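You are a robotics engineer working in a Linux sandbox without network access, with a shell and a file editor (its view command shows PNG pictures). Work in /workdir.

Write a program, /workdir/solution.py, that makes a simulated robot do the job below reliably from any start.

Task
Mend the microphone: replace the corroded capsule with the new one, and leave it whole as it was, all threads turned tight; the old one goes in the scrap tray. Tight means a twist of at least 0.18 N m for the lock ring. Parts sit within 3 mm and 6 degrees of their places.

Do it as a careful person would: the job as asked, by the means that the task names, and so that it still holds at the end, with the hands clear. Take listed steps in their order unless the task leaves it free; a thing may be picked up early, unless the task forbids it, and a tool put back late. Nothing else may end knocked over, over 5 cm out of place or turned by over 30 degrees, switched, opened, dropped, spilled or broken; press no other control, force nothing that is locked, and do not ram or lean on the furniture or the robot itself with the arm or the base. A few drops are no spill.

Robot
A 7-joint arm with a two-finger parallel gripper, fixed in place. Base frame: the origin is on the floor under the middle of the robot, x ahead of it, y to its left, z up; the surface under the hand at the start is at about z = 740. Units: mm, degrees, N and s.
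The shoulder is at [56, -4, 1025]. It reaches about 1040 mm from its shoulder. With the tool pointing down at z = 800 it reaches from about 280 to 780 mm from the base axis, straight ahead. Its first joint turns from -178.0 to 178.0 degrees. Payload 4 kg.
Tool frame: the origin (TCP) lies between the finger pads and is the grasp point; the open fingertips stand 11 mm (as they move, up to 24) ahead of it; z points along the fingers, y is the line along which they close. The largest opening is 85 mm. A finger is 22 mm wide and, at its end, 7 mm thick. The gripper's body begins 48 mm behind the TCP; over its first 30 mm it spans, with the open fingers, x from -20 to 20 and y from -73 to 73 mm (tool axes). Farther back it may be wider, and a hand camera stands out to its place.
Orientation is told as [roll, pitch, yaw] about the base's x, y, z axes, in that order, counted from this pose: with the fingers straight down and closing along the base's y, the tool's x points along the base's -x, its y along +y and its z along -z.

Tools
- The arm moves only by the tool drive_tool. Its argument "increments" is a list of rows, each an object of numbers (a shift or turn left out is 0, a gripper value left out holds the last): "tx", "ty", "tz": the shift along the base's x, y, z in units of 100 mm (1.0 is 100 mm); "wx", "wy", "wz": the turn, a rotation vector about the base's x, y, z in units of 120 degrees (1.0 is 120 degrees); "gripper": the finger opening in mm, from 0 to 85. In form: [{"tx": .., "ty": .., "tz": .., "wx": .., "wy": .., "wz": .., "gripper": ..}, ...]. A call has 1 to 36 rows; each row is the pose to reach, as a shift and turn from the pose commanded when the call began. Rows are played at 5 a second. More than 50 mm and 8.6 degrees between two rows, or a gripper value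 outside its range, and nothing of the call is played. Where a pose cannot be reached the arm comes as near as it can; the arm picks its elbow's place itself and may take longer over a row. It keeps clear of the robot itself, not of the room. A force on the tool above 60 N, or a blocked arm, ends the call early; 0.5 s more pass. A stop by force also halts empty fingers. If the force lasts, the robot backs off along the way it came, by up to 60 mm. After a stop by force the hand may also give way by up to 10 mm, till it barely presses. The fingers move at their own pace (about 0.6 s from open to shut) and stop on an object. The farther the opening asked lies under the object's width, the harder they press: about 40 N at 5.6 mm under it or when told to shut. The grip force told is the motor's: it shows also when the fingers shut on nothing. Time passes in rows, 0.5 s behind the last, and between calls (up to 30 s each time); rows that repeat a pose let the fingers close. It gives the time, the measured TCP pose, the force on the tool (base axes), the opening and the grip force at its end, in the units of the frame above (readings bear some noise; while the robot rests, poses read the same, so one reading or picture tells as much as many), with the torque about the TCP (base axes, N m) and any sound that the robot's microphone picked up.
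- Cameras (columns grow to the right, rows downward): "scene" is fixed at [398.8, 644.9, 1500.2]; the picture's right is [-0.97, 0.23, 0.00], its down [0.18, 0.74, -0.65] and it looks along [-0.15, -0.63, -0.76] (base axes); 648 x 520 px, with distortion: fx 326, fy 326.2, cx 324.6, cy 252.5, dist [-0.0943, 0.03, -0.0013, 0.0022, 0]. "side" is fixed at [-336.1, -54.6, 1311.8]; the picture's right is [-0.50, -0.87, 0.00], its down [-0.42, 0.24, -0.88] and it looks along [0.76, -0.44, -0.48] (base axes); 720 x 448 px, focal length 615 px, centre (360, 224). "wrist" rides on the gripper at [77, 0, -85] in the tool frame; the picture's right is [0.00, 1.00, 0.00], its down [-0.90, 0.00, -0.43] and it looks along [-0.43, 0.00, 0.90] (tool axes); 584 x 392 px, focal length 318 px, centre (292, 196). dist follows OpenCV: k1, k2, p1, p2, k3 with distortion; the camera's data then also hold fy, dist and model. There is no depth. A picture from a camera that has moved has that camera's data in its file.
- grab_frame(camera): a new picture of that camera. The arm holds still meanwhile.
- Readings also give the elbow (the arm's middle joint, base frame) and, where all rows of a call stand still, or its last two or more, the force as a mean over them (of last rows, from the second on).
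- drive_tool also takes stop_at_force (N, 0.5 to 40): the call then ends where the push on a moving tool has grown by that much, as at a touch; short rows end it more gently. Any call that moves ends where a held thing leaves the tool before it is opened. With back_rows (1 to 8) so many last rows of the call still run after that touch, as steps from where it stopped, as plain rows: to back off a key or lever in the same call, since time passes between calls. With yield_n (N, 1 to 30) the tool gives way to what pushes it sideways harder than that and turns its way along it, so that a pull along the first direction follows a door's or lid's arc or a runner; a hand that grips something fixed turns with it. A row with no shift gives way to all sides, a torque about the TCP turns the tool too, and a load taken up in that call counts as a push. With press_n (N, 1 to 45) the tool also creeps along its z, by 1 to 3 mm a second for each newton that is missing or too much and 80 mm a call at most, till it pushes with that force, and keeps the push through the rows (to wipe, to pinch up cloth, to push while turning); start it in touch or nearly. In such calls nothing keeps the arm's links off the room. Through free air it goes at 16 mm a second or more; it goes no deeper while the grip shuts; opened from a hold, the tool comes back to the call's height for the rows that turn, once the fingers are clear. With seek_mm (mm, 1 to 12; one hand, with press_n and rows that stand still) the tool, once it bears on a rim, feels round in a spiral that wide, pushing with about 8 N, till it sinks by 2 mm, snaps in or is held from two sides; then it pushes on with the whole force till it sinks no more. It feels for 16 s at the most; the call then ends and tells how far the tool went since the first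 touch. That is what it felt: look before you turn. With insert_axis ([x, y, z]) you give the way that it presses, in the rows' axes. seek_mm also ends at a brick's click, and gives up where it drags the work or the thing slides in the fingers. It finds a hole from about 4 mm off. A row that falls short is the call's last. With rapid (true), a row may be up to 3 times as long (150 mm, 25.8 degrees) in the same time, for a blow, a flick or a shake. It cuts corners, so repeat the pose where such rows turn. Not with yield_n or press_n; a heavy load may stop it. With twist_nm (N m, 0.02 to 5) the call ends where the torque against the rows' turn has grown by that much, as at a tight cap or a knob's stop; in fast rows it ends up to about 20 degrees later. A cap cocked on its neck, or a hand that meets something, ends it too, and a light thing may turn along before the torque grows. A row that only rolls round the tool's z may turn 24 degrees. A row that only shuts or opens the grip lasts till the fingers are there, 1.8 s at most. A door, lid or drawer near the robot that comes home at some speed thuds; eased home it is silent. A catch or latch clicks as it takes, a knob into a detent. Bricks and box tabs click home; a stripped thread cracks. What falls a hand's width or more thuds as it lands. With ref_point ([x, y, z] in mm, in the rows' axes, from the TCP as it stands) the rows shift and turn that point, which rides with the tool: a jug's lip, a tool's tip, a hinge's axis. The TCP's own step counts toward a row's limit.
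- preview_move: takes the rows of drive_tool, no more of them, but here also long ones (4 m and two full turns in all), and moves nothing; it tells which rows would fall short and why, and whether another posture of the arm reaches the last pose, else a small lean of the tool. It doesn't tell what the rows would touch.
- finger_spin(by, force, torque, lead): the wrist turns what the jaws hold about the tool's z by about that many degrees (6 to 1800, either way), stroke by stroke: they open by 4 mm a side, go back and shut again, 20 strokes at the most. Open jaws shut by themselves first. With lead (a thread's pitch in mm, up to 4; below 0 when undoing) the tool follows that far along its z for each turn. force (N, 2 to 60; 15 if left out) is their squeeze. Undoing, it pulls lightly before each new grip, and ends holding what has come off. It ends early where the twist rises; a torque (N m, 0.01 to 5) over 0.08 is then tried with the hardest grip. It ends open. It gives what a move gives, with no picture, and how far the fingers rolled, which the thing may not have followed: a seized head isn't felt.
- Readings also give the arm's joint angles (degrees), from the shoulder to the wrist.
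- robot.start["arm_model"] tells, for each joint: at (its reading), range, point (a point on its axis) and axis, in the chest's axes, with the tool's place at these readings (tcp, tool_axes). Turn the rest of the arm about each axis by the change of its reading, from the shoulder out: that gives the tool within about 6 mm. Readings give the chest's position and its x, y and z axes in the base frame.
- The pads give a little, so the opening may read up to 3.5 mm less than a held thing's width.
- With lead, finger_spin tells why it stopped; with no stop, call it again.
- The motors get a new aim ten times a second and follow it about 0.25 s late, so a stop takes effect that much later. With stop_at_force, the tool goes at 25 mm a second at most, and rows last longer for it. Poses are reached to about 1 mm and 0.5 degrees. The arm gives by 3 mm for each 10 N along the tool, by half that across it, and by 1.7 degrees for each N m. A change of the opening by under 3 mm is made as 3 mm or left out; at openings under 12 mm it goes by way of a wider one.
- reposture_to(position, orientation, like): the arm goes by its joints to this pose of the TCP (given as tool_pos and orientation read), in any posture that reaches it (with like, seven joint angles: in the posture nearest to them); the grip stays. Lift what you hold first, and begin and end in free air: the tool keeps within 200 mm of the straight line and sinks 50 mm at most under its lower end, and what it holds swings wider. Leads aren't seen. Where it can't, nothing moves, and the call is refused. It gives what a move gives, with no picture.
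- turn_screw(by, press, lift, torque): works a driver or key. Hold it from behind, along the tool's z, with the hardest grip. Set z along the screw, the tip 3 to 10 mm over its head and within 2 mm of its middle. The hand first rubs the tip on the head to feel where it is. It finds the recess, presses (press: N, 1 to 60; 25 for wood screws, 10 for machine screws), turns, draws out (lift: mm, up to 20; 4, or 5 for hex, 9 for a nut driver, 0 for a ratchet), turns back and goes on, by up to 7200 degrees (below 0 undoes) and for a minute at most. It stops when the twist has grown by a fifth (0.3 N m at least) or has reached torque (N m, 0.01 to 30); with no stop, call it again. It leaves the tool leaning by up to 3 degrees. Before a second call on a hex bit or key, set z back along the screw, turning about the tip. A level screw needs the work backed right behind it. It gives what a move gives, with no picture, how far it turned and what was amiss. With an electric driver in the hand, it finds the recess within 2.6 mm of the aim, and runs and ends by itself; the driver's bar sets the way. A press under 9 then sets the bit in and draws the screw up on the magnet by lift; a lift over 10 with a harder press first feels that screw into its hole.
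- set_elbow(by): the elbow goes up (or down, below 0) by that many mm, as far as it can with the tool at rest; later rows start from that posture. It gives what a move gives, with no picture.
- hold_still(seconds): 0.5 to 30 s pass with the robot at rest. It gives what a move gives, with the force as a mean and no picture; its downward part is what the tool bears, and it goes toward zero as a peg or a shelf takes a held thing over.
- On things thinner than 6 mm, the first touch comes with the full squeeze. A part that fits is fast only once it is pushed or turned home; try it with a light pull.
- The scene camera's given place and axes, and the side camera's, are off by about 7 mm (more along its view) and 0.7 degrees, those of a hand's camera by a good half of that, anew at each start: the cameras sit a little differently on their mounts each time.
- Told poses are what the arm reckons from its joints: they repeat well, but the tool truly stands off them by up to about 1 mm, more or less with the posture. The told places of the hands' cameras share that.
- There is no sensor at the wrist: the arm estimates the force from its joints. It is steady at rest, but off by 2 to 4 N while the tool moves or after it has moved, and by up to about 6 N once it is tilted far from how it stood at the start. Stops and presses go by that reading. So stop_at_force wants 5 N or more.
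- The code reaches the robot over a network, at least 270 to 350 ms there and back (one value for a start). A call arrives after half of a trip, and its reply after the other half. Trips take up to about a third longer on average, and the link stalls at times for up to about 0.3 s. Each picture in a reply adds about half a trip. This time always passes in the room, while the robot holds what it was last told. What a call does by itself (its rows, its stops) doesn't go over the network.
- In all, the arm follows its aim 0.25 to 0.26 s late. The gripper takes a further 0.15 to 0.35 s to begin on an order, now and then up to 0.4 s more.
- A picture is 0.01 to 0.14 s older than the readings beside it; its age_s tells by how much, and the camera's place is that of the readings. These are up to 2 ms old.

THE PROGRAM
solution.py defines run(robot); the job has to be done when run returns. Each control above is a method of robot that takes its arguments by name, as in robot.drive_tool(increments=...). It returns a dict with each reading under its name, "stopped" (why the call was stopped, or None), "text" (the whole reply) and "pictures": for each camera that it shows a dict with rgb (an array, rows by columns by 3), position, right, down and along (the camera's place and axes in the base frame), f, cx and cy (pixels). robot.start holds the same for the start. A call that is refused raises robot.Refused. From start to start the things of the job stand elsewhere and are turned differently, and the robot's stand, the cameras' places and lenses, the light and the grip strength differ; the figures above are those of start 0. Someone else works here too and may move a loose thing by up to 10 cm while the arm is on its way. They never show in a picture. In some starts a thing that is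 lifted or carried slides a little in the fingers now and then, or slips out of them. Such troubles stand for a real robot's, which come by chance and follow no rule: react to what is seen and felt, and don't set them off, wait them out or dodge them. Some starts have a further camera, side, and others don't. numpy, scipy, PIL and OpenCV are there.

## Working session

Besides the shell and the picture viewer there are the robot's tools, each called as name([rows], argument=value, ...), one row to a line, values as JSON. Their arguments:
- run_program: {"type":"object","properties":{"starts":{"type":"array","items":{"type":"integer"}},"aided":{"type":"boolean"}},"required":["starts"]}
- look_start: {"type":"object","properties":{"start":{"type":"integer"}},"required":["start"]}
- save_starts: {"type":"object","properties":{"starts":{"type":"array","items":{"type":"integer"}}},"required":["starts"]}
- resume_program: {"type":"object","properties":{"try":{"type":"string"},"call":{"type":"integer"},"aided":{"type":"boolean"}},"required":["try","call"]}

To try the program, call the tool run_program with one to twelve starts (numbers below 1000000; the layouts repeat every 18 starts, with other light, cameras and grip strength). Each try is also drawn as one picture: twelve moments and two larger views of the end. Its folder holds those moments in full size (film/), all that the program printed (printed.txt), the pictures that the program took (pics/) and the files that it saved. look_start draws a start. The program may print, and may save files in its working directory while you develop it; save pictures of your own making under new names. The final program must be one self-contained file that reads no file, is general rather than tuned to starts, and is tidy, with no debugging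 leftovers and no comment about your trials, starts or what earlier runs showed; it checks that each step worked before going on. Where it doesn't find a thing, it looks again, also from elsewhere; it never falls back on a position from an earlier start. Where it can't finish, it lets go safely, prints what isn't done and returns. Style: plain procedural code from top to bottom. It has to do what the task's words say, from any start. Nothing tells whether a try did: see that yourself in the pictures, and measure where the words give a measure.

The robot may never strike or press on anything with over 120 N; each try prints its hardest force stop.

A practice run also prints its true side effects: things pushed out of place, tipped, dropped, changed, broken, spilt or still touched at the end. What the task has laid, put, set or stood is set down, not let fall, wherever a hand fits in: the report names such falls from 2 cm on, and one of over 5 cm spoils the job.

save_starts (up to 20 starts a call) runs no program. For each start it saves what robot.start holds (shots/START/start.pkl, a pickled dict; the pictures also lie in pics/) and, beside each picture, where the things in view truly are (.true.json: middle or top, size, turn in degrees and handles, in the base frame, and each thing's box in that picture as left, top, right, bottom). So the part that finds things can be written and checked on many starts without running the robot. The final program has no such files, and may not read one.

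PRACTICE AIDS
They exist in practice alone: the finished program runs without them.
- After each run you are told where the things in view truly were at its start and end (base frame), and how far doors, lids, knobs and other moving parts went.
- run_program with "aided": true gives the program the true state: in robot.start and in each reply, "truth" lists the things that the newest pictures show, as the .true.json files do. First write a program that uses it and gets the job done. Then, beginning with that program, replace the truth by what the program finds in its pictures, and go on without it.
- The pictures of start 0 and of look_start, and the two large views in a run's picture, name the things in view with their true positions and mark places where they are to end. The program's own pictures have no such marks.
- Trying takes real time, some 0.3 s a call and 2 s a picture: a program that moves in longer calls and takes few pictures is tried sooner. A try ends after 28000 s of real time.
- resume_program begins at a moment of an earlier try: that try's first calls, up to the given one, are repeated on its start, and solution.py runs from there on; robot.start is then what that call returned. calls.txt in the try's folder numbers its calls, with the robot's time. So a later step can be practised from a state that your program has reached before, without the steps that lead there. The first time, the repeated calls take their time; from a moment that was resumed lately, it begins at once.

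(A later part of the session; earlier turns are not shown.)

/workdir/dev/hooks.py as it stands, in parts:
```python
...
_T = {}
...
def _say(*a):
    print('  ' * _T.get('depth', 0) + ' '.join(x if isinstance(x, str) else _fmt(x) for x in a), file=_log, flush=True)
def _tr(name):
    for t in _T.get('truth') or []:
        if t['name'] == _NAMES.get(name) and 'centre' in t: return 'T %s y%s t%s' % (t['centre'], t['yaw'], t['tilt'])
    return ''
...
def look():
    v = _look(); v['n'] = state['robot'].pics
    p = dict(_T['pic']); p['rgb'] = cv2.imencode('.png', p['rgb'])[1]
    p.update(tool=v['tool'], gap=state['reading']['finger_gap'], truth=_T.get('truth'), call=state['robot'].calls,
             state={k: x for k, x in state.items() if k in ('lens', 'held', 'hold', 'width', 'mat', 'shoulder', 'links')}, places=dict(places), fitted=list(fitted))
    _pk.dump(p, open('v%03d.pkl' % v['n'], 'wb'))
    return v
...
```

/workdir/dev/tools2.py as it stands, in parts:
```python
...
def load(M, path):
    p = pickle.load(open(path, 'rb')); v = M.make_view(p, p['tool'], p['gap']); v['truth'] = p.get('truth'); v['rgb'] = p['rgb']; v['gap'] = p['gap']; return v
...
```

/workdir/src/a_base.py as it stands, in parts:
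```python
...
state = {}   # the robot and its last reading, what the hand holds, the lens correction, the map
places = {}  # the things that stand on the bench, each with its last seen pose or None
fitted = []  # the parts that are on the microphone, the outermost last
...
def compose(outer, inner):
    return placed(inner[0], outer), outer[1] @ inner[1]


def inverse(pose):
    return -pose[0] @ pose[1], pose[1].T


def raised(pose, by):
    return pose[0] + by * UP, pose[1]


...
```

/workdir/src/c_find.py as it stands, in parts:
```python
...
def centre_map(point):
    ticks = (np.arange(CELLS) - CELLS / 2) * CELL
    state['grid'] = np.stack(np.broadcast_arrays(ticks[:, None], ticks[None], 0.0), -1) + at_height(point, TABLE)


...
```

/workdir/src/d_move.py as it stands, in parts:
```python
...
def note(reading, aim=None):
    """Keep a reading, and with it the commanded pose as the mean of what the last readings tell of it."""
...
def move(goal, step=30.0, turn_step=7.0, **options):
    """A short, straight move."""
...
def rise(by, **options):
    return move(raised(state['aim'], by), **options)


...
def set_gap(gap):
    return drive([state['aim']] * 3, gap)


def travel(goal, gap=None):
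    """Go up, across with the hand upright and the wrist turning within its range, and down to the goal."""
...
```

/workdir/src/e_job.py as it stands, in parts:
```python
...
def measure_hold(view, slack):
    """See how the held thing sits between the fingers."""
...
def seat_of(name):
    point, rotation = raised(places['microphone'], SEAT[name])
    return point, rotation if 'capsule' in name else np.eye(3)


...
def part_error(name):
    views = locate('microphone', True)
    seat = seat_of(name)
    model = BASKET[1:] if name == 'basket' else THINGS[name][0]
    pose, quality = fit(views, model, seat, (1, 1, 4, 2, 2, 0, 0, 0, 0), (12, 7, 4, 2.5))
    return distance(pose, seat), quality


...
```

```bash
cd /workdir && cat dev/hooks.py dev/x1.py dev/tools2.py dev/sv.py mk.sh lg.sh; ls runs dev; nproc; free -g
```

```text
# ======== development hooks
import pickle as _pk, time as _tm, traceback as _tb
_log = open('log.txt', 'w')
_T = {}
_NAMES = {'microphone': 'studio microphone', 'holder': 'capsule holder', 'tray': 'scrap tray', 'new capsule': 'capsule', 'old capsule': 'corroded capsule',
          'foam': 'foam windshield', 'ring': 'lock ring', 'basket': 'mesh basket'}
np.set_printoptions(precision=1, suppress=True)
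def _fmt(x):
    if isinstance(x, tuple) and len(x) == 2 and getattr(x[1], 'shape', None) == (3, 3):
        return '<%s yaw %.1f tilt %.1f>' % (x[0], heading(x[1][:, 0]), np.degrees(np.arccos(np.clip(abs(x[1][2, 2]), 0, 1))))
    if isinstance(x, (tuple, list)): return '(' + ', '.join(_fmt(y) for y in x[:4]) + ')' if len(x) < 8 else '..'
    if isinstance(x, dict): return 'v%s' % x.get('n', '')
    if isinstance(x, np.ndarray): return str(x) if x.size < 10 else '..'
    if isinstance(x, float): return '%.2f' % x
    return str(x)
def _say(*a):
    print('  ' * _T.get('depth', 0) + ' '.join(x if isinstance(x, str) else _fmt(x) for x in a), file=_log, flush=True)
def _tr(name):
    for t in _T.get('truth') or []:
        if t['name'] == _NAMES.get(name) and 'centre' in t: return 'T %s y%s t%s' % (t['centre'], t['yaw'], t['tilt'])
    return ''
class _Robot:
    def __init__(self, r): self._r = r; self.start = r.start; self.Refused = r.Refused; self.calls = 0; self.pics = 0
    def __getattr__(self, k):
        f = getattr(self._r, k)
        def call(**kw):
            r = f(**kw); self.calls += 1
            if 'truth' in r: _T['truth'] = r['truth']
            if k == 'grab_frame':
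                self.pics += 1; _T['pic'] = r['pictures']['wrist']
            else:
                heard = [l for l in r['text'].split('\n') if l.startswith(('heard', 'fingers rolled')) or 'short' in l or 'since' in l]
                opts = {a: b for a, b in kw.items() if a != 'increments'}
                if heard or r['stopped'] or 'press_n' in opts or k != 'drive_tool' or abs(r['ft_force'][2]) > 8 or _T.get('verbose'):
                    _say('#%d' % self.calls, k, str(opts), 't', r['time_s'], str(r['tool_pos']), 'F', str(r['ft_force']), 'Mz', r['moment'][2], 'gap', r['finger_gap'], str(heard), (r['stopped'] or '')[:100])
            return r
        return call
def _wrap(name, after=None):
    f = globals()[name]
    def g(*a, **k):
        if name not in ('best_of', 'close_on', 'measure_hold', 'steep_grasp', 'roomy_spot', 'pose_in_holder', 'parking'): _say('>', name, *a, '#%d t%.0f' % (state['robot'].calls, state['reading']['time_s']))
        _T['depth'] = _T.get('depth', 0) + 1
        try: r = f(*a, **k)
        finally: _T['depth'] -= 1
        if r is not None or after: _say('<', name, r, *(after(*a) if after else ()))
        return r
    globals()[name] = g
_look = look
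def look():
    v = _look(); v['n'] = state['robot'].pics
    p = dict(_T['pic']); p['rgb'] = cv2.imencode('.png', p['rgb'])[1]
    p.update(tool=v['tool'], gap=state['reading']['finger_gap'], truth=_T.get('truth'), call=state['robot'].calls,
             state={k: x for k, x in state.items() if k in ('lens', 'held', 'hold', 'width', 'mat', 'shoulder', 'links')}, places=dict(places), fitted=list(fitted))
    _pk.dump(p, open('v%03d.pkl' % v['n'], 'wb'))
    return v
_fit = fit
def fit(views, model, pose, *a, **k):
    r = _fit(views, model, pose, *a, **k)
    if not _T.get('quiet'): _say('fit', views, 'moved', r[0][0] - pose[0], 'turn', turn_of(r[0][1] @ pose[1].T), 'q %.2f' % r[1])
    else: _T['qs'].append(round(float(r[1]), 2))
    return r
_search = search
def search(views, name, *a):
    _T['quiet'] = True; _T['qs'] = []
    r = _search(views, name, *a); _T['quiet'] = False
    _say('search', name, r, str(sorted(_T['qs'])[::-1][:5]), _tr(name)); return r
_held = lambda *a: ('hold', state.get('hold'), 'world', compose(tool_pose(), state['hold']) if state.get('hold') else None, _tr(state['held']))
for _n, _a in dict(find_microphone=lambda: (state['lens'], state['mat']), survey=None, locate=lambda n, *a: (places[n], _tr(n)), close_on=lambda *a: _held() + ('gap', state['reading']['finger_gap'], state['reading']['finger_force']), measure_hold=_held,
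                   set_down=None, stand_capsule=None, unscrew=None, screw_tight=None, in_tray=lambda: (_tr('old capsule'),), part_error=lambda n: (_tr(n),),
                   take_off=None, scrap_old_capsule=None, bring_down=lambda n, *a: (_tr(n),), fit_new_capsule=None, put_back=None, best_of=None).items():
    if _n in globals(): _wrap(_n, _a)
_run = run
def run(robot):
    t0 = _tm.time(); r = _Robot(robot)
    try: _run(r)
    except Exception:
        _say(_tb.format_exc()); print(_tb.format_exc()[-600:])
    print('calls', r.calls, 'pics', r.pics, 'sim', state['reading']['time_s'], 'real', round(_tm.time() - t0))
def _run(robot):
    begin(robot)
    find_microphone()
    _T['verbose'] = True
    take_off('foam')
    put_back('foam')
import pickle, glob, sys, types, numpy as np, cv2
sys.path.insert(0,'/workdir/dev')
from mont import mont
def build(*names):
    M = types.ModuleType('M')
    files = sorted(glob.glob('/workdir/src/*.py'))
    exec(compile(''.join(open(f).read() for f in files), 'main', 'exec'), M.__dict__)
    M.state['lens'] = np.zeros(6)
    return M
def load(M, path):
    p = pickle.load(open(path, 'rb')); v = M.make_view(p, p['tool'], p['gap']); v['truth'] = p.get('truth'); v['rgb'] = p['rgb']; v['gap'] = p['gap']; return v
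def truth(v, name):
    for t in v['truth'] or []:
        if t['name'] == name and 'centre' in t: return t
def draw(M, view, items, k=3, half=None, gamma=0.7, label=None):
    im = (np.clip(view['rgb'][:, :, ::-1] / 255., 0, 1) ** gamma * 255).astype(np.uint8)
    im = cv2.resize(im, None, fx=k, fy=k, interpolation=cv2.INTER_CUBIC); c = None
    for model, pose in items:
        if pose is None: continue
        px = M.outline(view, model, pose)[1]
        for u in px: cv2.circle(im, tuple(int(round((x + .5) * k - .5)) for x in u), 1, (0, 255, 0), -1)
        if c is None and len(px): c = ((px.min(0) + px.max(0)) / 2 * k).astype(int)
    if half:
        if c is None: c = np.array(im.shape[1::-1]) // 2
        im = cv2.copyMakeBorder(im, half, half, half, half, cv2.BORDER_CONSTANT); im = im[c[1]:c[1] + 2 * half, c[0]:c[0] + 2 * half].copy()
    if label: cv2.putText(im, label, (3, 14), 0, 0.5, (0, 255, 255), 1)
    return im
def loadv(M, run, n):
    p = pickle.load(open(glob.glob(f'/workdir/runs/{run}*/v{n:03d}.pkl')[0], 'rb'))
    p['rgb'] = cv2.imdecode(p['rgb'], 1)
    M.state.update(p['state']); M.places.clear(); M.places.update(p['places']); M.fitted[:] = p['fitted']
    if 'mat' in p['state']: M.centre_map(p['state']['mat'][0][0])
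    v = M.make_view(p, p['tool'], p['gap']); v.update(truth=p['truth'], rgb=p['rgb'], gap=p['gap'], call=p['call'], n=n); return v
def heat(M, h): return cv2.applyColorMap(np.uint8(np.clip(h * 1.6, 0, 255)), cv2.COLORMAP_JET)
# sv.py run cols scale n[:name] ...  draws known things on saved views
from tools2 import *
M=build(); run=sys.argv[1]; cols=int(sys.argv[2]); k=float(sys.argv[3]); ims=[]
for a in sys.argv[4:]:
    v=loadv(M,run,int(a)); items=[(M.model_of(n),p) for n,p in M.places.items() if p]
    im=draw(M,v,items,k,label=f'v{a} #{v["call"]}')
    if M.state['held']:
        for u in M.outline(dict(v,hidden=v['fingers']),M.THINGS[M.state['held']][0],M.compose(v['tool'],M.state['hold']))[1]: cv2.circle(im,tuple(int((x+.5)*k) for x in u),1,(255,0,255),-1)
    ims.append(im)
mont(ims,cols,'/workdir/v/m.png')
#!/bin/bash
# mk.sh [dev|final] [extra]
cd /workdir; cat src/*.py > solution.py
if [ "$1" != final ]; then cat dev/hooks.py >> solution.py; fi
if [ -n "$2" ]; then cat $2 >> solution.py; fi
python -m py_compile solution.py && rm -rf __pycache__
#!/bin/bash
# lg.sh run from to
grep -v "^ *fit (v.*q 0.[6-9]" runs/$1*/log.txt | sed -n "${2:-1},${3:-999}p" | cut -c1-${4:-200} | sed 's/stopped in row.*/STOP/; s/drive_tool //'
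dev:
c1.py
e1.py
e2.py
e3.py
e4.py
e5.py
e6.py
e7.py
e8.py
e9.py
hand.py
hooks.py
lens0.npy
lib0.py
mont.py
sv.py
t1.py
t2.py
t3.py
t4.py
t5.py
t6.py
t7.py
t8.py
tools.py
tools2.py
vis0.py
x1.py

runs:
002_start0
003_start0
004_start0
005_start0
006_start0
007_start0
008_start0
009_start0
010_start0
011_start1
011_start11
011_start2
011_start3
011_start4
011_start5
011_start6
011_start7
011_start8
012_start0
013_start0
014_start0
015_start0
016_start2
2
               total        used        free      shared  buff/cache   available
Mem:               3           0           3           0           0           3
Swap:              0           0           0
```

View /workdir/start0/pics/000_scene.png

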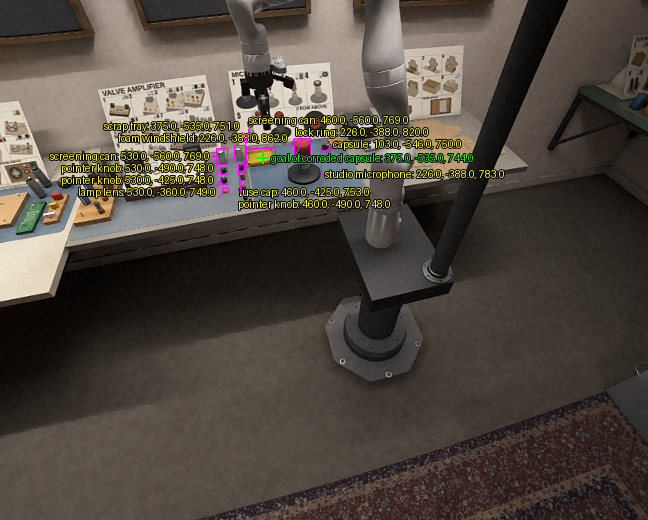

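```bash
cd /workdir && ./lg.sh 014 1 400 210 | cut -c1-210 | tail -150
```

```text
    fit (v14, v15) moved [-0.4  0.1  0. ] turn [ 0.   0.  -0.7] q 0.21
  < standing_capsule None T [103.0, -546.0, 750.0] y-20.0 t100
  > locate new capsule #33 t79
  < locate (v16, v17) <[  99.4 -554.2  749. ] yaw -19.2 tilt 80.0> T [103.0, -546.0, 750.0] y-20.0 t100
  > shift_capsule .. #38 t89
    > steep_grasp .. <[  99.4 -554.2  749. ] yaw -19.2 tilt 80.0> #38 t89
    < steep_grasp (<[ 108.  -529.6  765.7] yaw 70.8 tilt 0.0>, 36, 24)
    > pick_up new capsule <[ 108.  -529.6  765.7] yaw 70.8 tilt 0.0> 36 24 #38 t89
      > close_on new capsule <[  99.4 -553.8  749. ] yaw -18.9 tilt 80.0> <[ 107.8 -529.2  765.7] yaw 71.1 tilt 0.0> 24 #40 t95
      < close_on True hold <[-25.7   0.   17. ] yaw 90.0 tilt 80.0> world <[  99.2 -553.7  749. ] yaw -18.9 tilt 80.0> T [102.0, -546.0, 751.0] y-19.0 t100
    < pick_up True
    > set_down <[ 123.7 -541.4  766. ] yaw -169.2 tilt 0.1> 46 #47 t105
      #53 {'stop_at_force': 6} t 122.30 [123.3, -542.2, 766.1] F [2.1, -0.1, -1.0] Mz -0.01 gap 23.60 [] STOP
  > locate holder #55 t125
  < locate (v19, v20) <[  47.5 -558.3  740. ] yaw 96.2 tilt 0.0> T [48.0, -558.0, 749.0] y-174.0 t0
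  > standing_capsule (v19, v20) #60 t136
    fit (v19, v20) moved [ 1.  -0.7  0. ] turn [0.  0.  0.1] q 0.20
  < standing_capsule None T [140.0, -539.0, 750.0] y101.0 t100
  > locate new capsule #60 t136
  < locate (v21, v22) <[ 147.6 -537.4  749. ] yaw 101.3 tilt 78.3> T [140.0, -539.0, 750.0] y101.0 t100
  > holder_approach .. <[-6.5  0.  18.3] yaw 90.0 tilt 46.7> #65 t146
  < holder_approach <[  47.5 -558.3  782. ] yaw -90.0 tilt 0.0>
  > pick_up new capsule <[ 158.7 -535.1  764.8] yaw -168.7 tilt 55.0> 46 33 #65 t146
    > close_on new capsule <[ 148.9 -537.6  749. ] yaw 100.3 tilt 78.3> <[ 160.  -535.6  764.8] yaw -169.7 tilt 55.0> 33 #67 t152
    < close_on True hold <[-6.5  0.  19.1] yaw 89.7 tilt 47.0> world <[ 149.  -538.2  749. ] yaw 100.3 tilt 78.3> T [140.0, -540.0, 751.0] y101.0 t101
  < pick_up True
  > measure_hold v24 .. #79 t177
  < measure_hold None hold <[-4.8  0.4 18.5] yaw 89.8 tilt 46.4> world <[  48.5 -558.9  815.7] yaw -90.1 tilt 0.3> T [47.0, -559.0, 807.0] y-89.0 t1
  #85 {'stop_at_force': 6} t 184.80 [64.3, -558.9, 791.5] F [1.4, -1.7, -1.0] Mz -0.14 gap 32.80 [] STOP
  > locate holder #87 t188
  < locate (v25, v26) <[  47.4 -558.6  740. ] yaw 96.3 tilt 0.0> T [48.0, -558.0, 749.0] y-174.0 t0
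  > standing_capsule (v25, v26) #92 t199
  < standing_capsule <[  46.1 -559.   782. ] yaw 90.8 tilt 0.0> T [47.0, -559.0, 773.0] y-89.0 t0
< stand_capsule <[  46.1 -559.   782. ] yaw 90.8 tilt 0.0>
> take_off foam #92 t199
  > survey #92 t199
  > parking foam #98 t214
  < parking <[ 123.9 -476.6  772. ] yaw -82.4 tilt 0.0>
  > locate microphone #98 t214
  < locate (v30, v31) <[ 225.3 -388.5  740. ] yaw 0.0 tilt 0.0> T [226.0, -388.0, 783.0] y-167.0 t0
  > close_on foam <[ 225.3 -388.5  834. ] yaw 0.0 tilt 0.0> <[ 225.3 -388.5  866. ] yaw -67.0 tilt 0.0> 58 #104 t232
  < close_on True hold <[-0.2  0.  31.6] yaw -66.5 tilt 0.1> world <[ 225.1 -388.6  834. ] yaw -0.0 tilt 0.0> T [225.0, -388.0, 863.0] y-168.0 t0
  > set_down <[ 123.9 -476.6  772. ] yaw -82.4 tilt 0.0> 80 #112 t246
    #116 {'stop_at_force': 6} t 253.60 [124.3, -476.4, 771.7] F [2.2, -0.3, -2.4] Mz -0.03 gap 56.80 [] STOP
> take_off ring #118 t257
  > survey #118 t257
  > parking ring #124 t271
  < parking <[ 343.9 -336.6  764. ] yaw -4.9 tilt 0.0>
  > locate microphone #124 t271
  < locate (v35, v36) <[ 225.5 -388.3  740. ] yaw 0.0 tilt 0.0> T [226.0, -388.0, 783.0] y-167.0 t0
  > close_on ring <[ 225.5 -388.3  812. ] yaw 0.0 tilt 0.0> <[ 225.5 -388.3  836. ] yaw -66.9 tilt 0.0> 58 #130 t289
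  < close_on True hold <[-0.2  0.  24.7] yaw -66.8 tilt 0.1> world <[ 225.8 -388.2  812. ] yaw 0.0 tilt 0.0> T [226.0, -388.0, 820.0] y-167.0 t0
  > unscrew #137 t300
    #138 {} t 301.10 [225.8, -388.3, 836.7] F [1.7, 2.3, 8.9] Mz 0.07 gap 56.80 [] 
    #139 {} t 303.70 [226.1, -388.0, 836.8] F [0.0, 1.9, 9.4] Mz 0.00 gap 56.80 [] 
    #141 finger_spin {'by': -1800, 'force': 30, 'lead': -1} t 380.90 [225.8, -388.2, 839.7] F [0.6, -0.1, -2.2] Mz -0.04 gap 71.20 ['fingers rolled: -880.0'] 
    #142 finger_spin {'by': -1800, 'force': 30, 'lead': -1} t 400.50 [225.2, -387.7, 845.4] F [2.4, -1.1, -2.3] Mz 0.03 gap 56.80 ['fingers rolled: -180.0'] it has come off its thread and is still held
  > set_down <[ 343.9 -336.6  764. ] yaw -4.9 tilt 0.0> 80 #143 t405
    #148 {'stop_at_force': 6} t 418.80 [343.7, -337.3, 765.3] F [3.1, -1.9, -2.2] Mz 0.01 gap 56.80 [] STOP
> take_off basket #150 t422
  > survey #150 t422
  > parking basket #157 t438
  < parking <[ 223.9 -516.6  786. ] yaw -72.4 tilt 0.0>
  > locate microphone #157 t438
  < locate (v40, v41) <[ 225.3 -388.4  740. ] yaw 0.0 tilt 0.0> T [226.0, -388.0, 783.0] y-167.0 t0
  > close_on basket <[ 225.3 -388.4  820. ] yaw 0.0 tilt 0.0> <[ 225.3 -388.4  866. ] yaw -67.0 tilt 0.0> 41 #163 t457
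  < close_on True hold <[ 0.2  0.  46.5] yaw -66.9 tilt 0.1> world <[ 225.4 -388.4  820. ] yaw 0.0 tilt 0.0> T [226.0, -388.0, 850.0] y-167.0 t0
  > set_down <[ 223.9 -516.6  786. ] yaw -72.4 tilt 0.0> 63 #167 t467
    #171 {'stop_at_force': 6} t 474.10 [224.0, -516.9, 786.3] F [2.1, -1.0, -0.5] Mz 0.12 gap 41.20 [] STOP
> scrap_old_capsule #173 t477
  > locate tray #173 t477
  < locate (v42, v43) <[ 374.3 -535.   740. ] yaw -180.0 tilt 0.0> T [375.0, -535.0, 751.0] y180.0 t0
  > locate microphone #178 t490
  < locate (v44, v45) <[ 225.3 -388.5  740. ] yaw 13.1 tilt 0.0> T [226.0, -388.0, 783.0] y-167.0 t0
  > close_on old capsule <[ 225.3 -388.5  850. ] yaw 13.1 tilt 0.0> <[ 225.3 -388.5  860. ] yaw 13.1 tilt 0.0> 12 #185 t510
  < close_on True hold <[-0.   0.   9.9] yaw 0.0 tilt 0.4> world <[ 225.3 -388.4  850. ] yaw 13.1 tilt 0.0> T [226.0, -388.0, 842.0] y13.0 t1
  #193 {} t 523.10 [225.5, -388.9, 884.5] F [2.2, -0.9, -2.4] Mz -0.16 gap 12.00 ['heard: pop'] 
  #198 {'stop_at_force': 6} t 536.50 [374.1, -535.3, 787.2] F [2.1, -0.7, -0.9] Mz -0.06 gap 12.00 [] STOP
> fit_new_capsule #200 t540
  > locate microphone #200 t540
  < locate (v46, v47) <[ 225.2 -388.6  740. ] yaw 12.4 tilt 0.0> T [226.0, -388.0, 783.0] y-167.0 t0
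  > stand_capsule #205 t553
    > locate holder #205 t553
    < locate (v48, v49) <[  47.5 -558.3  740. ] yaw 96.3 tilt 0.0> T [48.0, -558.0, 749.0] y-174.0 t0
    > standing_capsule (v48, v49) #210 t565
    < standing_capsule <[  46.1 -558.7  782. ] yaw 90.6 tilt 0.0> T [47.0, -559.0, 773.0] y-89.0 t0
  < stand_capsule <[  46.1 -558.7  782. ] yaw 90.6 tilt 0.0>
  > close_on new capsule <[  46.1 -558.7  782. ] yaw 90.6 tilt 0.0> <[  46.1 -558.7  792. ] yaw -89.4 tilt 0.0> 12 #211 t570
  < close_on True hold <[-0.3  0.  10.4] yaw 180.0 tilt 0.2> world <[  46.6 -558.7  782. ] yaw 90.6 tilt 0.0> T [47.0, -559.0, 773.0] y-89.0 t0
  > put_on new capsule 10 #218 t580
    > measure_hold v50 .. #222 t588
      fit (v50) moved [ 13.2   0.6 -12.8] turn [ 0.  -5.7  0. ] q 0.27
    < measure_hold None hold <[-0.3  0.  10.4] yaw 180.0 tilt 0.2> world <[ 224.8 -388.5  885.1] yaw -167.9 tilt 0.2> T [225.0, -389.0, 876.0] y12.0 t0
    #227 {'stop_at_force': 8.0} t 593.60 [226.4, -388.2, 869.2] F [2.1, -0.1, 0.2] Mz -0.05 gap 12.00 [] STOP
  < put_on 8.80 T [226.0, -388.0, 850.0] y13.0 t1
  #228 {'press_n': 25} t 596.00 [226.4, -387.9, 860.1] F [0.0, 6.8, 22.4] Mz 0.11 gap 12.00 ['heard: snap'] 
  #229 {} t 597.00 [226.4, -387.9, 860.1] F [2.1, 3.7, 9.4] Mz 0.05 gap 12.00 [] 
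> put_back basket 47 #231 t600
  > locate microphone #231 t600
  < locate (v51, v52) <[ 225.4 -388.4  740. ] yaw 12.6 tilt 0.0> T [226.0, -388.0, 783.0] y-167.0 t0
  > locate basket #236 t610
  < locate (v53, v54) <[ 223.6 -517.1  740. ] yaw -5.2 tilt 0.0> T [224.0, -517.0, 770.0] y-173.0 t0
  > pick_up basket <[ 223.6 -517.1  786. ] yaw -72.5 tilt 0.0> 63 41 #241 t620
    > close_on basket <[ 223.6 -517.1  740. ] yaw -5.2 tilt 0.0> <[ 223.6 -517.1  786. ] yaw -72.5 tilt 0.0> 41 #243 t625
    < close_on True hold <[-1.1  0.  47.1] yaw -67.5 tilt 0.2> world <[ 224.1 -516.9  740. ] yaw -5.2 tilt 0.0> T [224.0, -517.0, 770.0] y-173.0 t0
  < pick_up True
  > put_on basket 47 #250 t636
    > measure_hold v56 .. #253 t641
    < measure_hold None hold <[-1.   0.7 46.4] yaw -67.5 tilt 1.3> world <[ 224.1 -388.3  892.6] yaw 12.5 tilt 1.4> T [225.0, -388.0, 922.0] y-155.0 t0
    #259 {'stop_at_force': 8.0} t 649.80 [226.1, -389.3, 866.9] F [3.3, -0.9, -0.3] Mz 0.13 gap 41.20 [] STOP
  < put_on -0.20 T [226.0, -389.0, 850.0] y-155.0 t0
> put_back ring 68 #261 t653
  > locate microphone #261 t653
  < locate (v57, v58) <[ 225.3 -388.7  740. ] yaw 12.6 tilt 0.0> T [226.0, -388.0, 783.0] y-167.0 t0
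  > locate ring #266 t665
  < locate (v59, v60) <[ 342.9 -337.5  740. ] yaw -157.2 tilt 0.0> T [344.0, -337.0, 748.0] y74.0 t0
  > pick_up ring <[ 342.9 -337.5  764. ] yaw -95.0 tilt 0.0> 80 58 #271 t675
    > close_on ring <[ 342.8 -337.9  740. ] yaw -157.2 tilt 0.0> <[ 342.8 -337.9  764. ] yaw -95.0 tilt 0.0> 58 #274 t683
    < close_on True hold <[-0.3  0.  24.1] yaw 62.3 tilt 0.1> world <[ 342.4 -337.9  740. ] yaw -157.2 tilt 0.0> T [343.0, -337.0, 748.0] y74.0 t0
  < pick_up True
  > put_on ring 68 #281 t694
    > measure_hold v62 .. #284 t698
    < measure_hold None hold <[-0.6  0.2 24.3] yaw 62.3 tilt 0.5> world <[ 225.  -388.7  904.6] yaw -167.6 tilt 0.7> T [226.0, -388.0, 913.0] y64.0 t0
    #290 {'stop_at_force': 8.0} t 707.00 [225.3, -389.4, 839.0] F [2.7, -0.6, -1.9] Mz 0.08 gap 56.80 [] STOP
  < put_on 2.90 T [226.0, -388.0, 823.0] y64.0 t0
  #291 finger_spin {'by': 1800, 'force': 20, 'lead': 1, 'torque': 0.25} t 770.90 [225.2, -388.2, 838.1] F [0.9, -1.0, -1.9] Mz 0.01 gap 71.20 ['fingers rolled: 900.0'] 
  #292 finger_spin {'by': 1800, 'force': 20, 'lead': 1, 'torque': 0.25} t 806.70 [224.9, -387.7, 838.1] F [1.9, -1.4, -2.8] Mz -0.02 gap 71.20 ['fingers rolled: 180.0'] the twist at the wrist rose to the torque
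> put_back foam 46 #294 t810
  > locate microphone #294 t810
  < locate (v63, v64) <[ 224.6 -388.5  740. ] yaw 12.6 tilt 0.0> T [225.0, -388.0, 783.0] y-166.0 t0
  > locate foam #299 t821
  < locate (v65, v66) <[ 123.9 -475.9  740. ] yaw -16.1 tilt 0.0> T [125.0, -476.0, 768.0] y176.0 t0
  > pick_up foam <[ 123.9 -475.9  772. ] yaw -82.4 tilt 0.0> 80 58 #304 t832
    > close_on foam <[ 123.7 -475.8  740. ] yaw -16.1 tilt 0.0> <[ 123.7 -475.8  772. ] yaw -82.4 tilt 0.0> 58 #306 t837
    < close_on False hold <[-0.6  0.2 24.3] yaw 62.3 tilt 0.5> world <[ 123.8 -474.6  797.4] yaw -144.3 tilt 0.6> 
  < pick_up False
Traceback (most recent call last):
  File "solution.py", line 1066, in run
    try: _run(r)
         ~~~~^^^
  File "solution.py", line 988, in run
    put_back('foam', 46)
    ~~~~~~~~^^^^^^^^^^^^
  File "solution.py", line 1034, in g
    try: r = f(*a, **k)
             ~^^^^^^^^^
  File "solution.py", line 962, in put_back
    raise RuntimeError('miss')
RuntimeError: miss
```

```bash
cd /workdir && ./lg.sh 016 1 400 210; ls runs/016_start2
```

```text
> find_microphone #0 t0
  search microphone <[ 101.9 -648.2  740. ] yaw 0.0 tilt 0.0> [0.87, 0.87, 0.2, 0.19, 0.11] T [107.0, -651.0, 783.0] y163.0 t0
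< find_microphone None [-3.5  3.7  0.   0.8 -0.2 -0.2] (<[ 123.5 -535.8  740. ] yaw -90.0 tilt 0.0>, [185.  201.2])
> take_off foam #19 t39
  > survey #19 t39
    #20 {} t 44.90 [273.0, -425.3, 1099.8] F [0.0, -0.8, -1.2] Mz 0.18 gap 85.10 [] 
    #21 {} t 46.70 [273.6, -425.6, 1100.4] F [0.1, -1.8, -1.3] Mz -0.04 gap 85.10 [] 
    #23 {} t 50.00 [122.7, -575.9, 1100.3] F [0.6, -0.8, -0.8] Mz -0.07 gap 85.10 [] 
    #25 {} t 53.40 [-86.2, -445.3, 1100.7] F [0.7, -2.4, -1.8] Mz -0.01 gap 85.10 [] 
    search holder <[ -29.4 -624.9  740. ] yaw 90.1 tilt 0.0> [0.93, 0.93, 0.17, 0.17] T [-30.0, -625.0, 749.0] y-180.0 t0
    search tray <[ 274.7 -633.6  740. ] yaw 179.9 tilt 0.0> [0.75, 0.75] 
    search new capsule <[ 157.7 -514.3  749. ] yaw -141.1 tilt 79.1> [0.73, 0.73, 0.34, 0.33, 0.32] T [164.0, -522.0, 750.0] y-143.0 t100
  < best_of (25.23, <[  43.5 -535.8  772. ] yaw -136.8 tilt 0.0>)
  > locate microphone #26 t53
    #27 {} t 58.80 [107.6, -651.2, 933.3] F [-0.5, -0.2, 0.7] Mz -0.12 gap 85.10 [] 
  < locate (v13) <[ 107.  -650.8  740. ] yaw 0.0 tilt 0.0> T [107.0, -651.0, 783.0] y163.0 t0
  #29 {} t 60.70 [106.7, -651.4, 932.6] F [-0.1, 0.7, -0.5] Mz 0.00 gap 80.60 [] 
    #30 {} t 61.70 [106.8, -651.4, 932.7] F [0.0, 0.8, -0.2] Mz 0.00 gap 80.60 [] 
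    #31 {'stop_at_force': 7} t 65.20 [106.8, -650.6, 866.2] F [-0.5, 0.5, 0.0] Mz 0.16 gap 80.60 [] 
    #32 {} t 67.20 [106.8, -650.5, 866.1] F [-0.8, 1.1, 0.5] Mz 0.14 gap 58.10 [] 
  < close_on True hold <[ 0.1 -0.  32. ] yaw -85.8 tilt 0.0> world <[ 106.8 -650.6  834.1] yaw 0.0 tilt 0.0> T [107.0, -651.0, 863.0] y163.0 t0 gap 58.10 21.80
  #33 {'stop_at_force': 12} t 70.30 [107.3, -650.3, 924.7] F [0.4, 0.6, -2.6] Mz -0.13 gap 58.10 [] 
  > set_down <[  43.5 -535.8  772. ] yaw -136.8 tilt 0.0> 78 #33 t70
    #34 {} t 73.90 [43.5, -536.0, 791.7] F [-0.5, 0.2, 0.0] Mz 0.07 gap 58.10 [] 
    #35 {'stop_at_force': 8} t 75.30 [43.3, -536.1, 777.7] F [-0.7, 0.4, 0.8] Mz 0.15 gap 58.10 [] 
    #36 {'stop_at_force': 7} t 77.50 [43.4, -536.6, 771.9] F [0.1, 0.6, 1.3] Mz -0.01 gap 58.10 [] STOP
    #37 {} t 79.40 [43.4, -536.3, 771.9] F [0.2, 0.8, 0.6] Mz 0.00 gap 77.90 [] 
    #38 {} t 80.60 [43.7, -535.7, 822.0] F [-0.5, 0.3, -1.7] Mz -0.06 gap 77.90 [] 
> put_back foam #38 t81
  > locate foam #38 t81
    #39 {} t 84.00 [43.0, -536.1, 944.6] F [0.5, -0.6, -0.4] Mz -0.08 gap 77.90 [] 
  < locate (v14) <[  43.4 -536.5  740. ] yaw -51.0 tilt 0.0> T [43.0, -537.0, 768.0] y112.0 t0
  < best_of (15, <[  43.4 -536.5  772. ] yaw -91.8 tilt 0.0>)
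  #41 {} t 86.30 [43.3, -536.2, 816.7] F [-1.6, 0.4, 0.8] Mz 0.05 gap 77.90 [] 
    #43 {} t 87.80 [43.3, -536.0, 816.7] F [-1.1, 0.3, 0.4] Mz 0.03 gap 77.90 [] 
    #44 {'stop_at_force': 7} t 90.40 [42.9, -536.1, 772.2] F [0.6, 0.0, 0.3] Mz 0.08 gap 77.90 [] 
    #45 {} t 92.20 [43.1, -536.1, 772.7] F [0.7, -0.4, 1.4] Mz 0.08 gap 53.60 [] 
  < close_on True hold <[ 0.  -0.  32.1] yaw -40.8 tilt 0.0> world <[  43.1 -536.2  740.6] yaw -50.9 tilt 0.1> T [43.0, -537.0, 768.0] y112.0 t0 gap 53.60 1.60
  > bring_down foam #45 t92
    #46 {} t 96.00 [107.7, -650.4, 936.9] F [0.5, 1.2, 1.0] Mz 0.07 gap 53.60 [] 
    #47 {} t 98.00 [107.4, -650.6, 937.1] F [-0.9, -0.2, -1.5] Mz 0.09 gap 85.10 [] 
  < bring_down None T [107.0, -651.0, 863.0] y162.0 t0
  #48 {} t 99.80 [107.4, -650.6, 937.0] F [-0.8, -0.1, -1.6] Mz 0.09 gap 78.30 [] 
  #49 {} t 101.00 [106.7, -650.3, 986.6] F [-0.3, -0.4, -0.5] Mz -0.01 gap 78.30 [] 
  > part_error foam #49 t101
    > locate microphone True #49 t101
      #50 {} t 103.90 [106.8, -650.8, 932.7] F [1.4, 0.8, 0.2] Mz 0.02 gap 78.30 [] 
      #52 {} t 109.10 [107.0, -651.0, 945.7] F [-1.0, 0.8, -0.8] Mz 0.11 gap 78.30 [] 
      #53 {} t 111.30 [106.9, -650.4, 932.9] F [-0.5, 0.6, 0.4] Mz -0.10 gap 78.30 [] 
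    < locate (v16, v17) <[ 106.9 -650.6  740. ] yaw 0.0 tilt 0.0> T [107.0, -651.0, 783.0] y163.0 t0
  < part_error (0.11, 0.78) T [107.0, -651.0, 863.0] y162.0 t0
calls.txt
film
film.png
log.txt
pics
printed.txt
solution.py
v001.pkl
v002.pkl
v003.pkl
v004.pkl
v005.pkl
v006.pkl
v007.pkl
v008.pkl
v009.pkl
v010.pkl
v011.pkl
v012.pkl
v013.pkl
v014.pkl
v015.pkl
v016.pkl
v017.pkl
```

```bash
cd /workdir && sed -n 40,48p runs/016_start2/calls.txt | cut -c1-150; cat > dev/resume.py <<'EOF'
# resume.py RUN VIEW  -> prints python that restores the program's state from a saved view
import sys, pickle, glob, base64
p = pickle.load(open(glob.glob(f'/workdir/runs/{sys.argv[1]}*/v{int(sys.argv[2]):03d}.pkl')[0], 'rb'))
blob = base64.b64encode(pickle.dumps({k: p[k] for k in ('state', 'places', 'fitted')})).decode()
print(f'''
def _restore(robot):
    import base64
    p = _pk.loads(base64.b64decode("{blob}"))
    state.update(p['state'], robot=robot); places.clear(); places.update(p['places']); fitted[:] = p['fitted']
    centre_map(state['mat'][0][0]); note(robot.start); _T['truth'] = robot.start.get('truth')
''')
EOF
python dev/resume.py 016 15 > dev/x2.py; cat >> dev/x2.py <<'EOF'
def _run(robot):
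    _restore(robot); _T['verbose'] = True
    for g in (56, 53, 50, 47, 44, 40, 35):
        set_gap(g); a = dict(state['reading']); set_gap(g)
        _say('ask', g, 'gap', a['finger_gap'], state['reading']['finger_gap'], 'force', a['finger_force'], state['reading']['finger_force'])
        if g in (50, 40): look()
    set_gap(78); look(); set_gap(47)
    pose = places.pop('foam'); state.update(held='foam', hold=compose(inverse(state['aim']), pose), width=47)
    tool = compose(seat_of('foam'), inverse(state['hold']))
    travel(raised(tool, 70)); _say(state['reading']['finger_force'], _tr('foam'))
    measure_hold(look(), (3, 0.5, 3, 0, 5, 0, 0, 0, 0))
    for h in (50, 44, 38, 30, 20, 10, 3, 0, -3, -6):
        move(raised(tool, h), stop_at_force=10); _say(h, state['reading']['finger_force'], _tr('foam'))
    look(); set_gap(78); state['held'] = None; fitted.append('foam'); rise(50)
    part_error('foam')
EOF
./mk.sh dev dev/x2.py
```

```text
40 84.3 s grab_frame
41 86.3 s drive_tool
42 86.6 s grab_frame
43 87.8 s drive_tool
44 90.4 s drive_tool
45 92.2 s drive_tool
46 96.0 s drive_tool
47 98.0 s drive_tool
48 99.8 s drive_tool
```

resume_program(try="016_start2", call=44, aided=true)

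```text
start 2: the program ran to its end; ended at 150 s after 39 calls; force stops 0; side effects: none; picture: runs/017_start2/film.png
truly, at the start (base frame, mm): studio microphone middle [107.0, -651.0, 783.0], turned 163.0 degrees; foam windshield middle [107.0, -651.0, 862.0], turned 163.0 degrees; capsule middle [164.0, -522.0, 750.0], turned -143.0 degrees; lock ring middle [107.0, -651.0, 820.0], turned 163.0 degrees; scrap tray top [275.0, -635.0, 744.0], turned 0.0 degrees; terminal nut middle [360.0, -400.0, 748.0], turned 180.0 degrees
truly, at the end (base frame, mm): studio microphone middle [107.0, -651.0, 783.0], turned 163.0 degrees; foam windshield middle [107.0, -651.0, 863.0], turned 163.0 degrees; capsule middle [164.0, -522.0, 750.0], turned -143.0 degrees; lock ring middle [107.0, -651.0, 820.0], turned 163.0 degrees; scrap tray top [275.0, -635.0, 744.0], turned 0.0 degrees; leaflet middle [120.0, -841.0, 873.0], turned 180.0 degrees; capsule holder middle [-30.0, -625.0, 749.0], turned -180.0 degrees; scrap tray middle [275.0, -635.0, 751.0], turned 180.0 degrees; screening can middle [360.0, -660.0, 769.0], turned -180.0 degrees; label middle [-175.0, -686.0, 815.0], turned 180.0 degrees; pointer knob middle [360.0, -590.0, 748.0], turned -180.0 degrees; label feeder middle [-175.0, -726.0, 777.0], turned 180.0 degrees; fuse cap middle [360.0, -525.0, 753.0], turned 180.0 degrees; drive middle [-190.0, -597.0, 748.0], turned -178.0 degrees; screening can middle [430.0, -660.0, 769.0], turned -180.0 degrees; terminal nut middle [360.0, -460.0, 748.0], turned 180.0 degrees
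truly, parts that move: mailer left inner wall turns from 90 (shut) to 0 (open) degrees: 0 at the start, 0 to 0 on the way, 0 at the end; mailer left wall top turns from 90 (shut) to 0 (open) degrees: 0 at the start, 0 to 0 on the way, 0 at the end
calls 39 pics 7 sim 149.2 real 64
```

```bash
cd /workdir && cut -c1-190 runs/017*/log.txt; cd dev && python sv.py 017 3 1 1 2 3 4 5 6
```

```text
#1 drive_tool {} t 92.20 [43.0, -536.2, 772.3] F [0.7, -0.3, 0.6] Mz 0.08 gap 56.20 [] 
#2 drive_tool {} t 93.60 [43.0, -536.2, 772.3] F [0.4, -0.3, 0.6] Mz 0.10 gap 56.20 [] 
ask 56 gap 56.20 56.20 force 1.30 0.90
#3 drive_tool {} t 95.40 [43.1, -536.0, 773.0] F [0.9, 0.0, 1.9] Mz 0.08 gap 52.80 [] 
#4 drive_tool {} t 96.80 [43.1, -536.0, 773.0] F [0.8, -0.1, 2.3] Mz 0.08 gap 52.80 [] 
ask 53 gap 52.80 52.80 force 1.90 1.50
#5 drive_tool {} t 98.70 [43.1, -536.0, 773.0] F [0.9, 0.2, 3.3] Mz 0.08 gap 50.50 [] 
#6 drive_tool {} t 100.00 [43.1, -536.0, 773.0] F [0.9, 0.3, 3.5] Mz 0.07 gap 50.50 [] 
ask 50 gap 50.50 50.50 force 2.80 3.20
#8 drive_tool {} t 102.30 [43.0, -536.1, 773.2] F [0.7, 0.1, 3.9] Mz 0.07 gap 47.50 [] 
#9 drive_tool {} t 103.70 [43.0, -536.1, 773.2] F [0.8, 0.2, 3.9] Mz 0.08 gap 47.50 [] 
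ask 47 gap 47.50 47.50 force 4.70 4.20
#10 drive_tool {} t 105.30 [43.0, -536.1, 773.5] F [0.7, 0.2, 4.0] Mz 0.08 gap 45.20 [] 
#11 drive_tool {} t 106.90 [43.0, -536.1, 773.5] F [0.7, 0.3, 4.2] Mz 0.08 gap 45.20 [] 
ask 44 gap 45.20 45.20 force 6.10 6.50
#12 drive_tool {} t 109.20 [43.3, -535.9, 773.7] F [0.1, 0.7, 5.3] Mz 0.07 gap 42.60 [] 
#13 drive_tool {} t 110.70 [43.3, -536.1, 773.6] F [0.7, 0.1, 5.2] Mz 0.09 gap 42.60 [] 
ask 40 gap 42.60 42.60 force 9.30 9.00
#15 drive_tool {} t 112.90 [43.3, -536.6, 773.5] F [0.7, 1.1, 5.8] Mz 0.07 gap 38.40 [] 
#16 drive_tool {} t 114.50 [43.3, -536.8, 773.5] F [0.8, 0.5, 5.7] Mz 0.08 gap 38.40 [] 
ask 35 gap 38.40 38.40 force 15.70 15.30
#17 drive_tool {} t 116.70 [43.4, -536.6, 773.4] F [-0.3, 0.1, 1.1] Mz 0.09 gap 77.50 [] 
#19 drive_tool {} t 119.00 [43.4, -537.0, 774.6] F [-0.1, -0.7, 3.0] Mz 0.05 gap 47.90 [] 
#20 drive_tool {} t 122.80 [107.3, -650.8, 935.7] F [-0.3, 0.0, 0.6] Mz 0.08 gap 47.90 [] 
4.30 T [107.0, -651.0, 930.0] y163.0 t0
  fit (v4) moved [-1.3  2.5  1.1] turn [-0.  -6.1 -0. ] q 0.38
< measure_hold None hold <[ 0.1 -0.2 33.4] yaw -40.8 tilt 0.2> world <[ 107.5 -650.6  902.3] yaw -0.2 tilt 0.2> T [107.0, -651.0, 930.0] y163.0 t0
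#22 drive_tool {'stop_at_force': 10} t 124.90 [106.8, -650.9, 916.0] F [0.5, -0.8, 0.0] Mz 0.13 gap 47.90 [] 
50 3.70 T [107.0, -651.0, 910.0] y163.0 t0
#23 drive_tool {'stop_at_force': 10} t 126.10 [107.0, -650.4, 909.9] F [-1.5, -1.0, 0.5] Mz 0.07 gap 55.10 [] 
44 29.90 T [107.0, -651.0, 905.0] y163.0 t0
#24 drive_tool {'stop_at_force': 10} t 127.20 [107.1, -650.9, 904.3] F [-0.5, 0.2, 1.3] Mz 0.08 gap 58.10 [] 
38 45.30 T [107.0, -651.0, 901.0] y163.0 t0
#25 drive_tool {'stop_at_force': 10} t 128.30 [106.2, -649.9, 896.9] F [0.2, 0.9, 0.3] Mz 0.11 gap 58.10 [] 
30 45.50 T [106.0, -650.0, 893.0] y163.0 t0
#26 drive_tool {'stop_at_force': 10} t 129.50 [107.1, -651.1, 886.9] F [-0.1, 0.0, 1.6] Mz 0.06 gap 58.10 [] 
20 45.60 T [107.0, -651.0, 883.0] y163.0 t0
#27 drive_tool {'stop_at_force': 10} t 130.70 [106.7, -650.3, 876.6] F [0.3, 0.8, 1.0] Mz -0.01 gap 58.10 [] 
10 45.20 T [107.0, -651.0, 873.0] y164.0 t0
#28 drive_tool {'stop_at_force': 10} t 131.80 [106.8, -650.7, 869.5] F [-0.3, -1.0, -0.1] Mz 0.03 gap 58.10 [] 
3 45.20 T [107.0, -651.0, 866.0] y164.0 t0
#29 drive_tool {'stop_at_force': 10} t 132.80 [106.7, -650.7, 866.4] F [-0.1, 0.4, 0.7] Mz 0.06 gap 58.10 [] 
0 45.60 T [107.0, -651.0, 863.0] y164.0 t0
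#30 drive_tool {'stop_at_force': 10} t 133.80 [106.7, -650.9, 866.3] F [-0.3, 1.2, 3.5] Mz 0.08 gap 58.10 [] 
-3 45.00 T [107.0, -651.0, 863.0] y163.0 t0
#31 drive_tool {'stop_at_force': 10} t 134.80 [106.8, -651.0, 866.3] F [-0.5, 2.5, 7.4] Mz 0.10 gap 58.10 [] 
-6 45.40 T [107.0, -651.0, 863.0] y163.0 t0
#33 drive_tool {} t 137.70 [106.6, -651.0, 866.4] F [-0.3, 1.2, 0.4] Mz 0.05 gap 78.70 [] 
#34 drive_tool {} t 138.90 [107.6, -650.4, 911.0] F [0.6, 0.0, -1.5] Mz 0.01 gap 78.70 [] 
> part_error foam #34 t139
  > locate microphone True #34 t139
    #35 drive_tool {} t 141.80 [106.5, -651.3, 933.5] F [0.2, 0.8, 1.6] Mz 0.08 gap 78.70 [] 
    #37 drive_tool {} t 147.00 [106.5, -651.0, 945.2] F [0.6, 1.7, -0.5] Mz -0.03 gap 78.70 [] 
    #38 drive_tool {} t 149.20 [106.6, -650.3, 933.0] F [-0.8, -0.9, -0.2] Mz 0.04 gap 78.70 [] 
    fit (v6, v7) moved [ 0.2 -0.4  0. ] turn [0. 0. 0.] q 0.84
  < locate (v6, v7) <[ 107.2 -651.2  740. ] yaw 0.0 tilt 0.0> T [107.0, -651.0, 783.0] y163.0 t0
  fit (v6, v7) moved [ 0.1 -0.3  0.4] turn [-0.  -0.6  0. ] q 0.80
< part_error (0.49, 0.80) T [107.0, -651.0, 863.0] y163.0 t0
```

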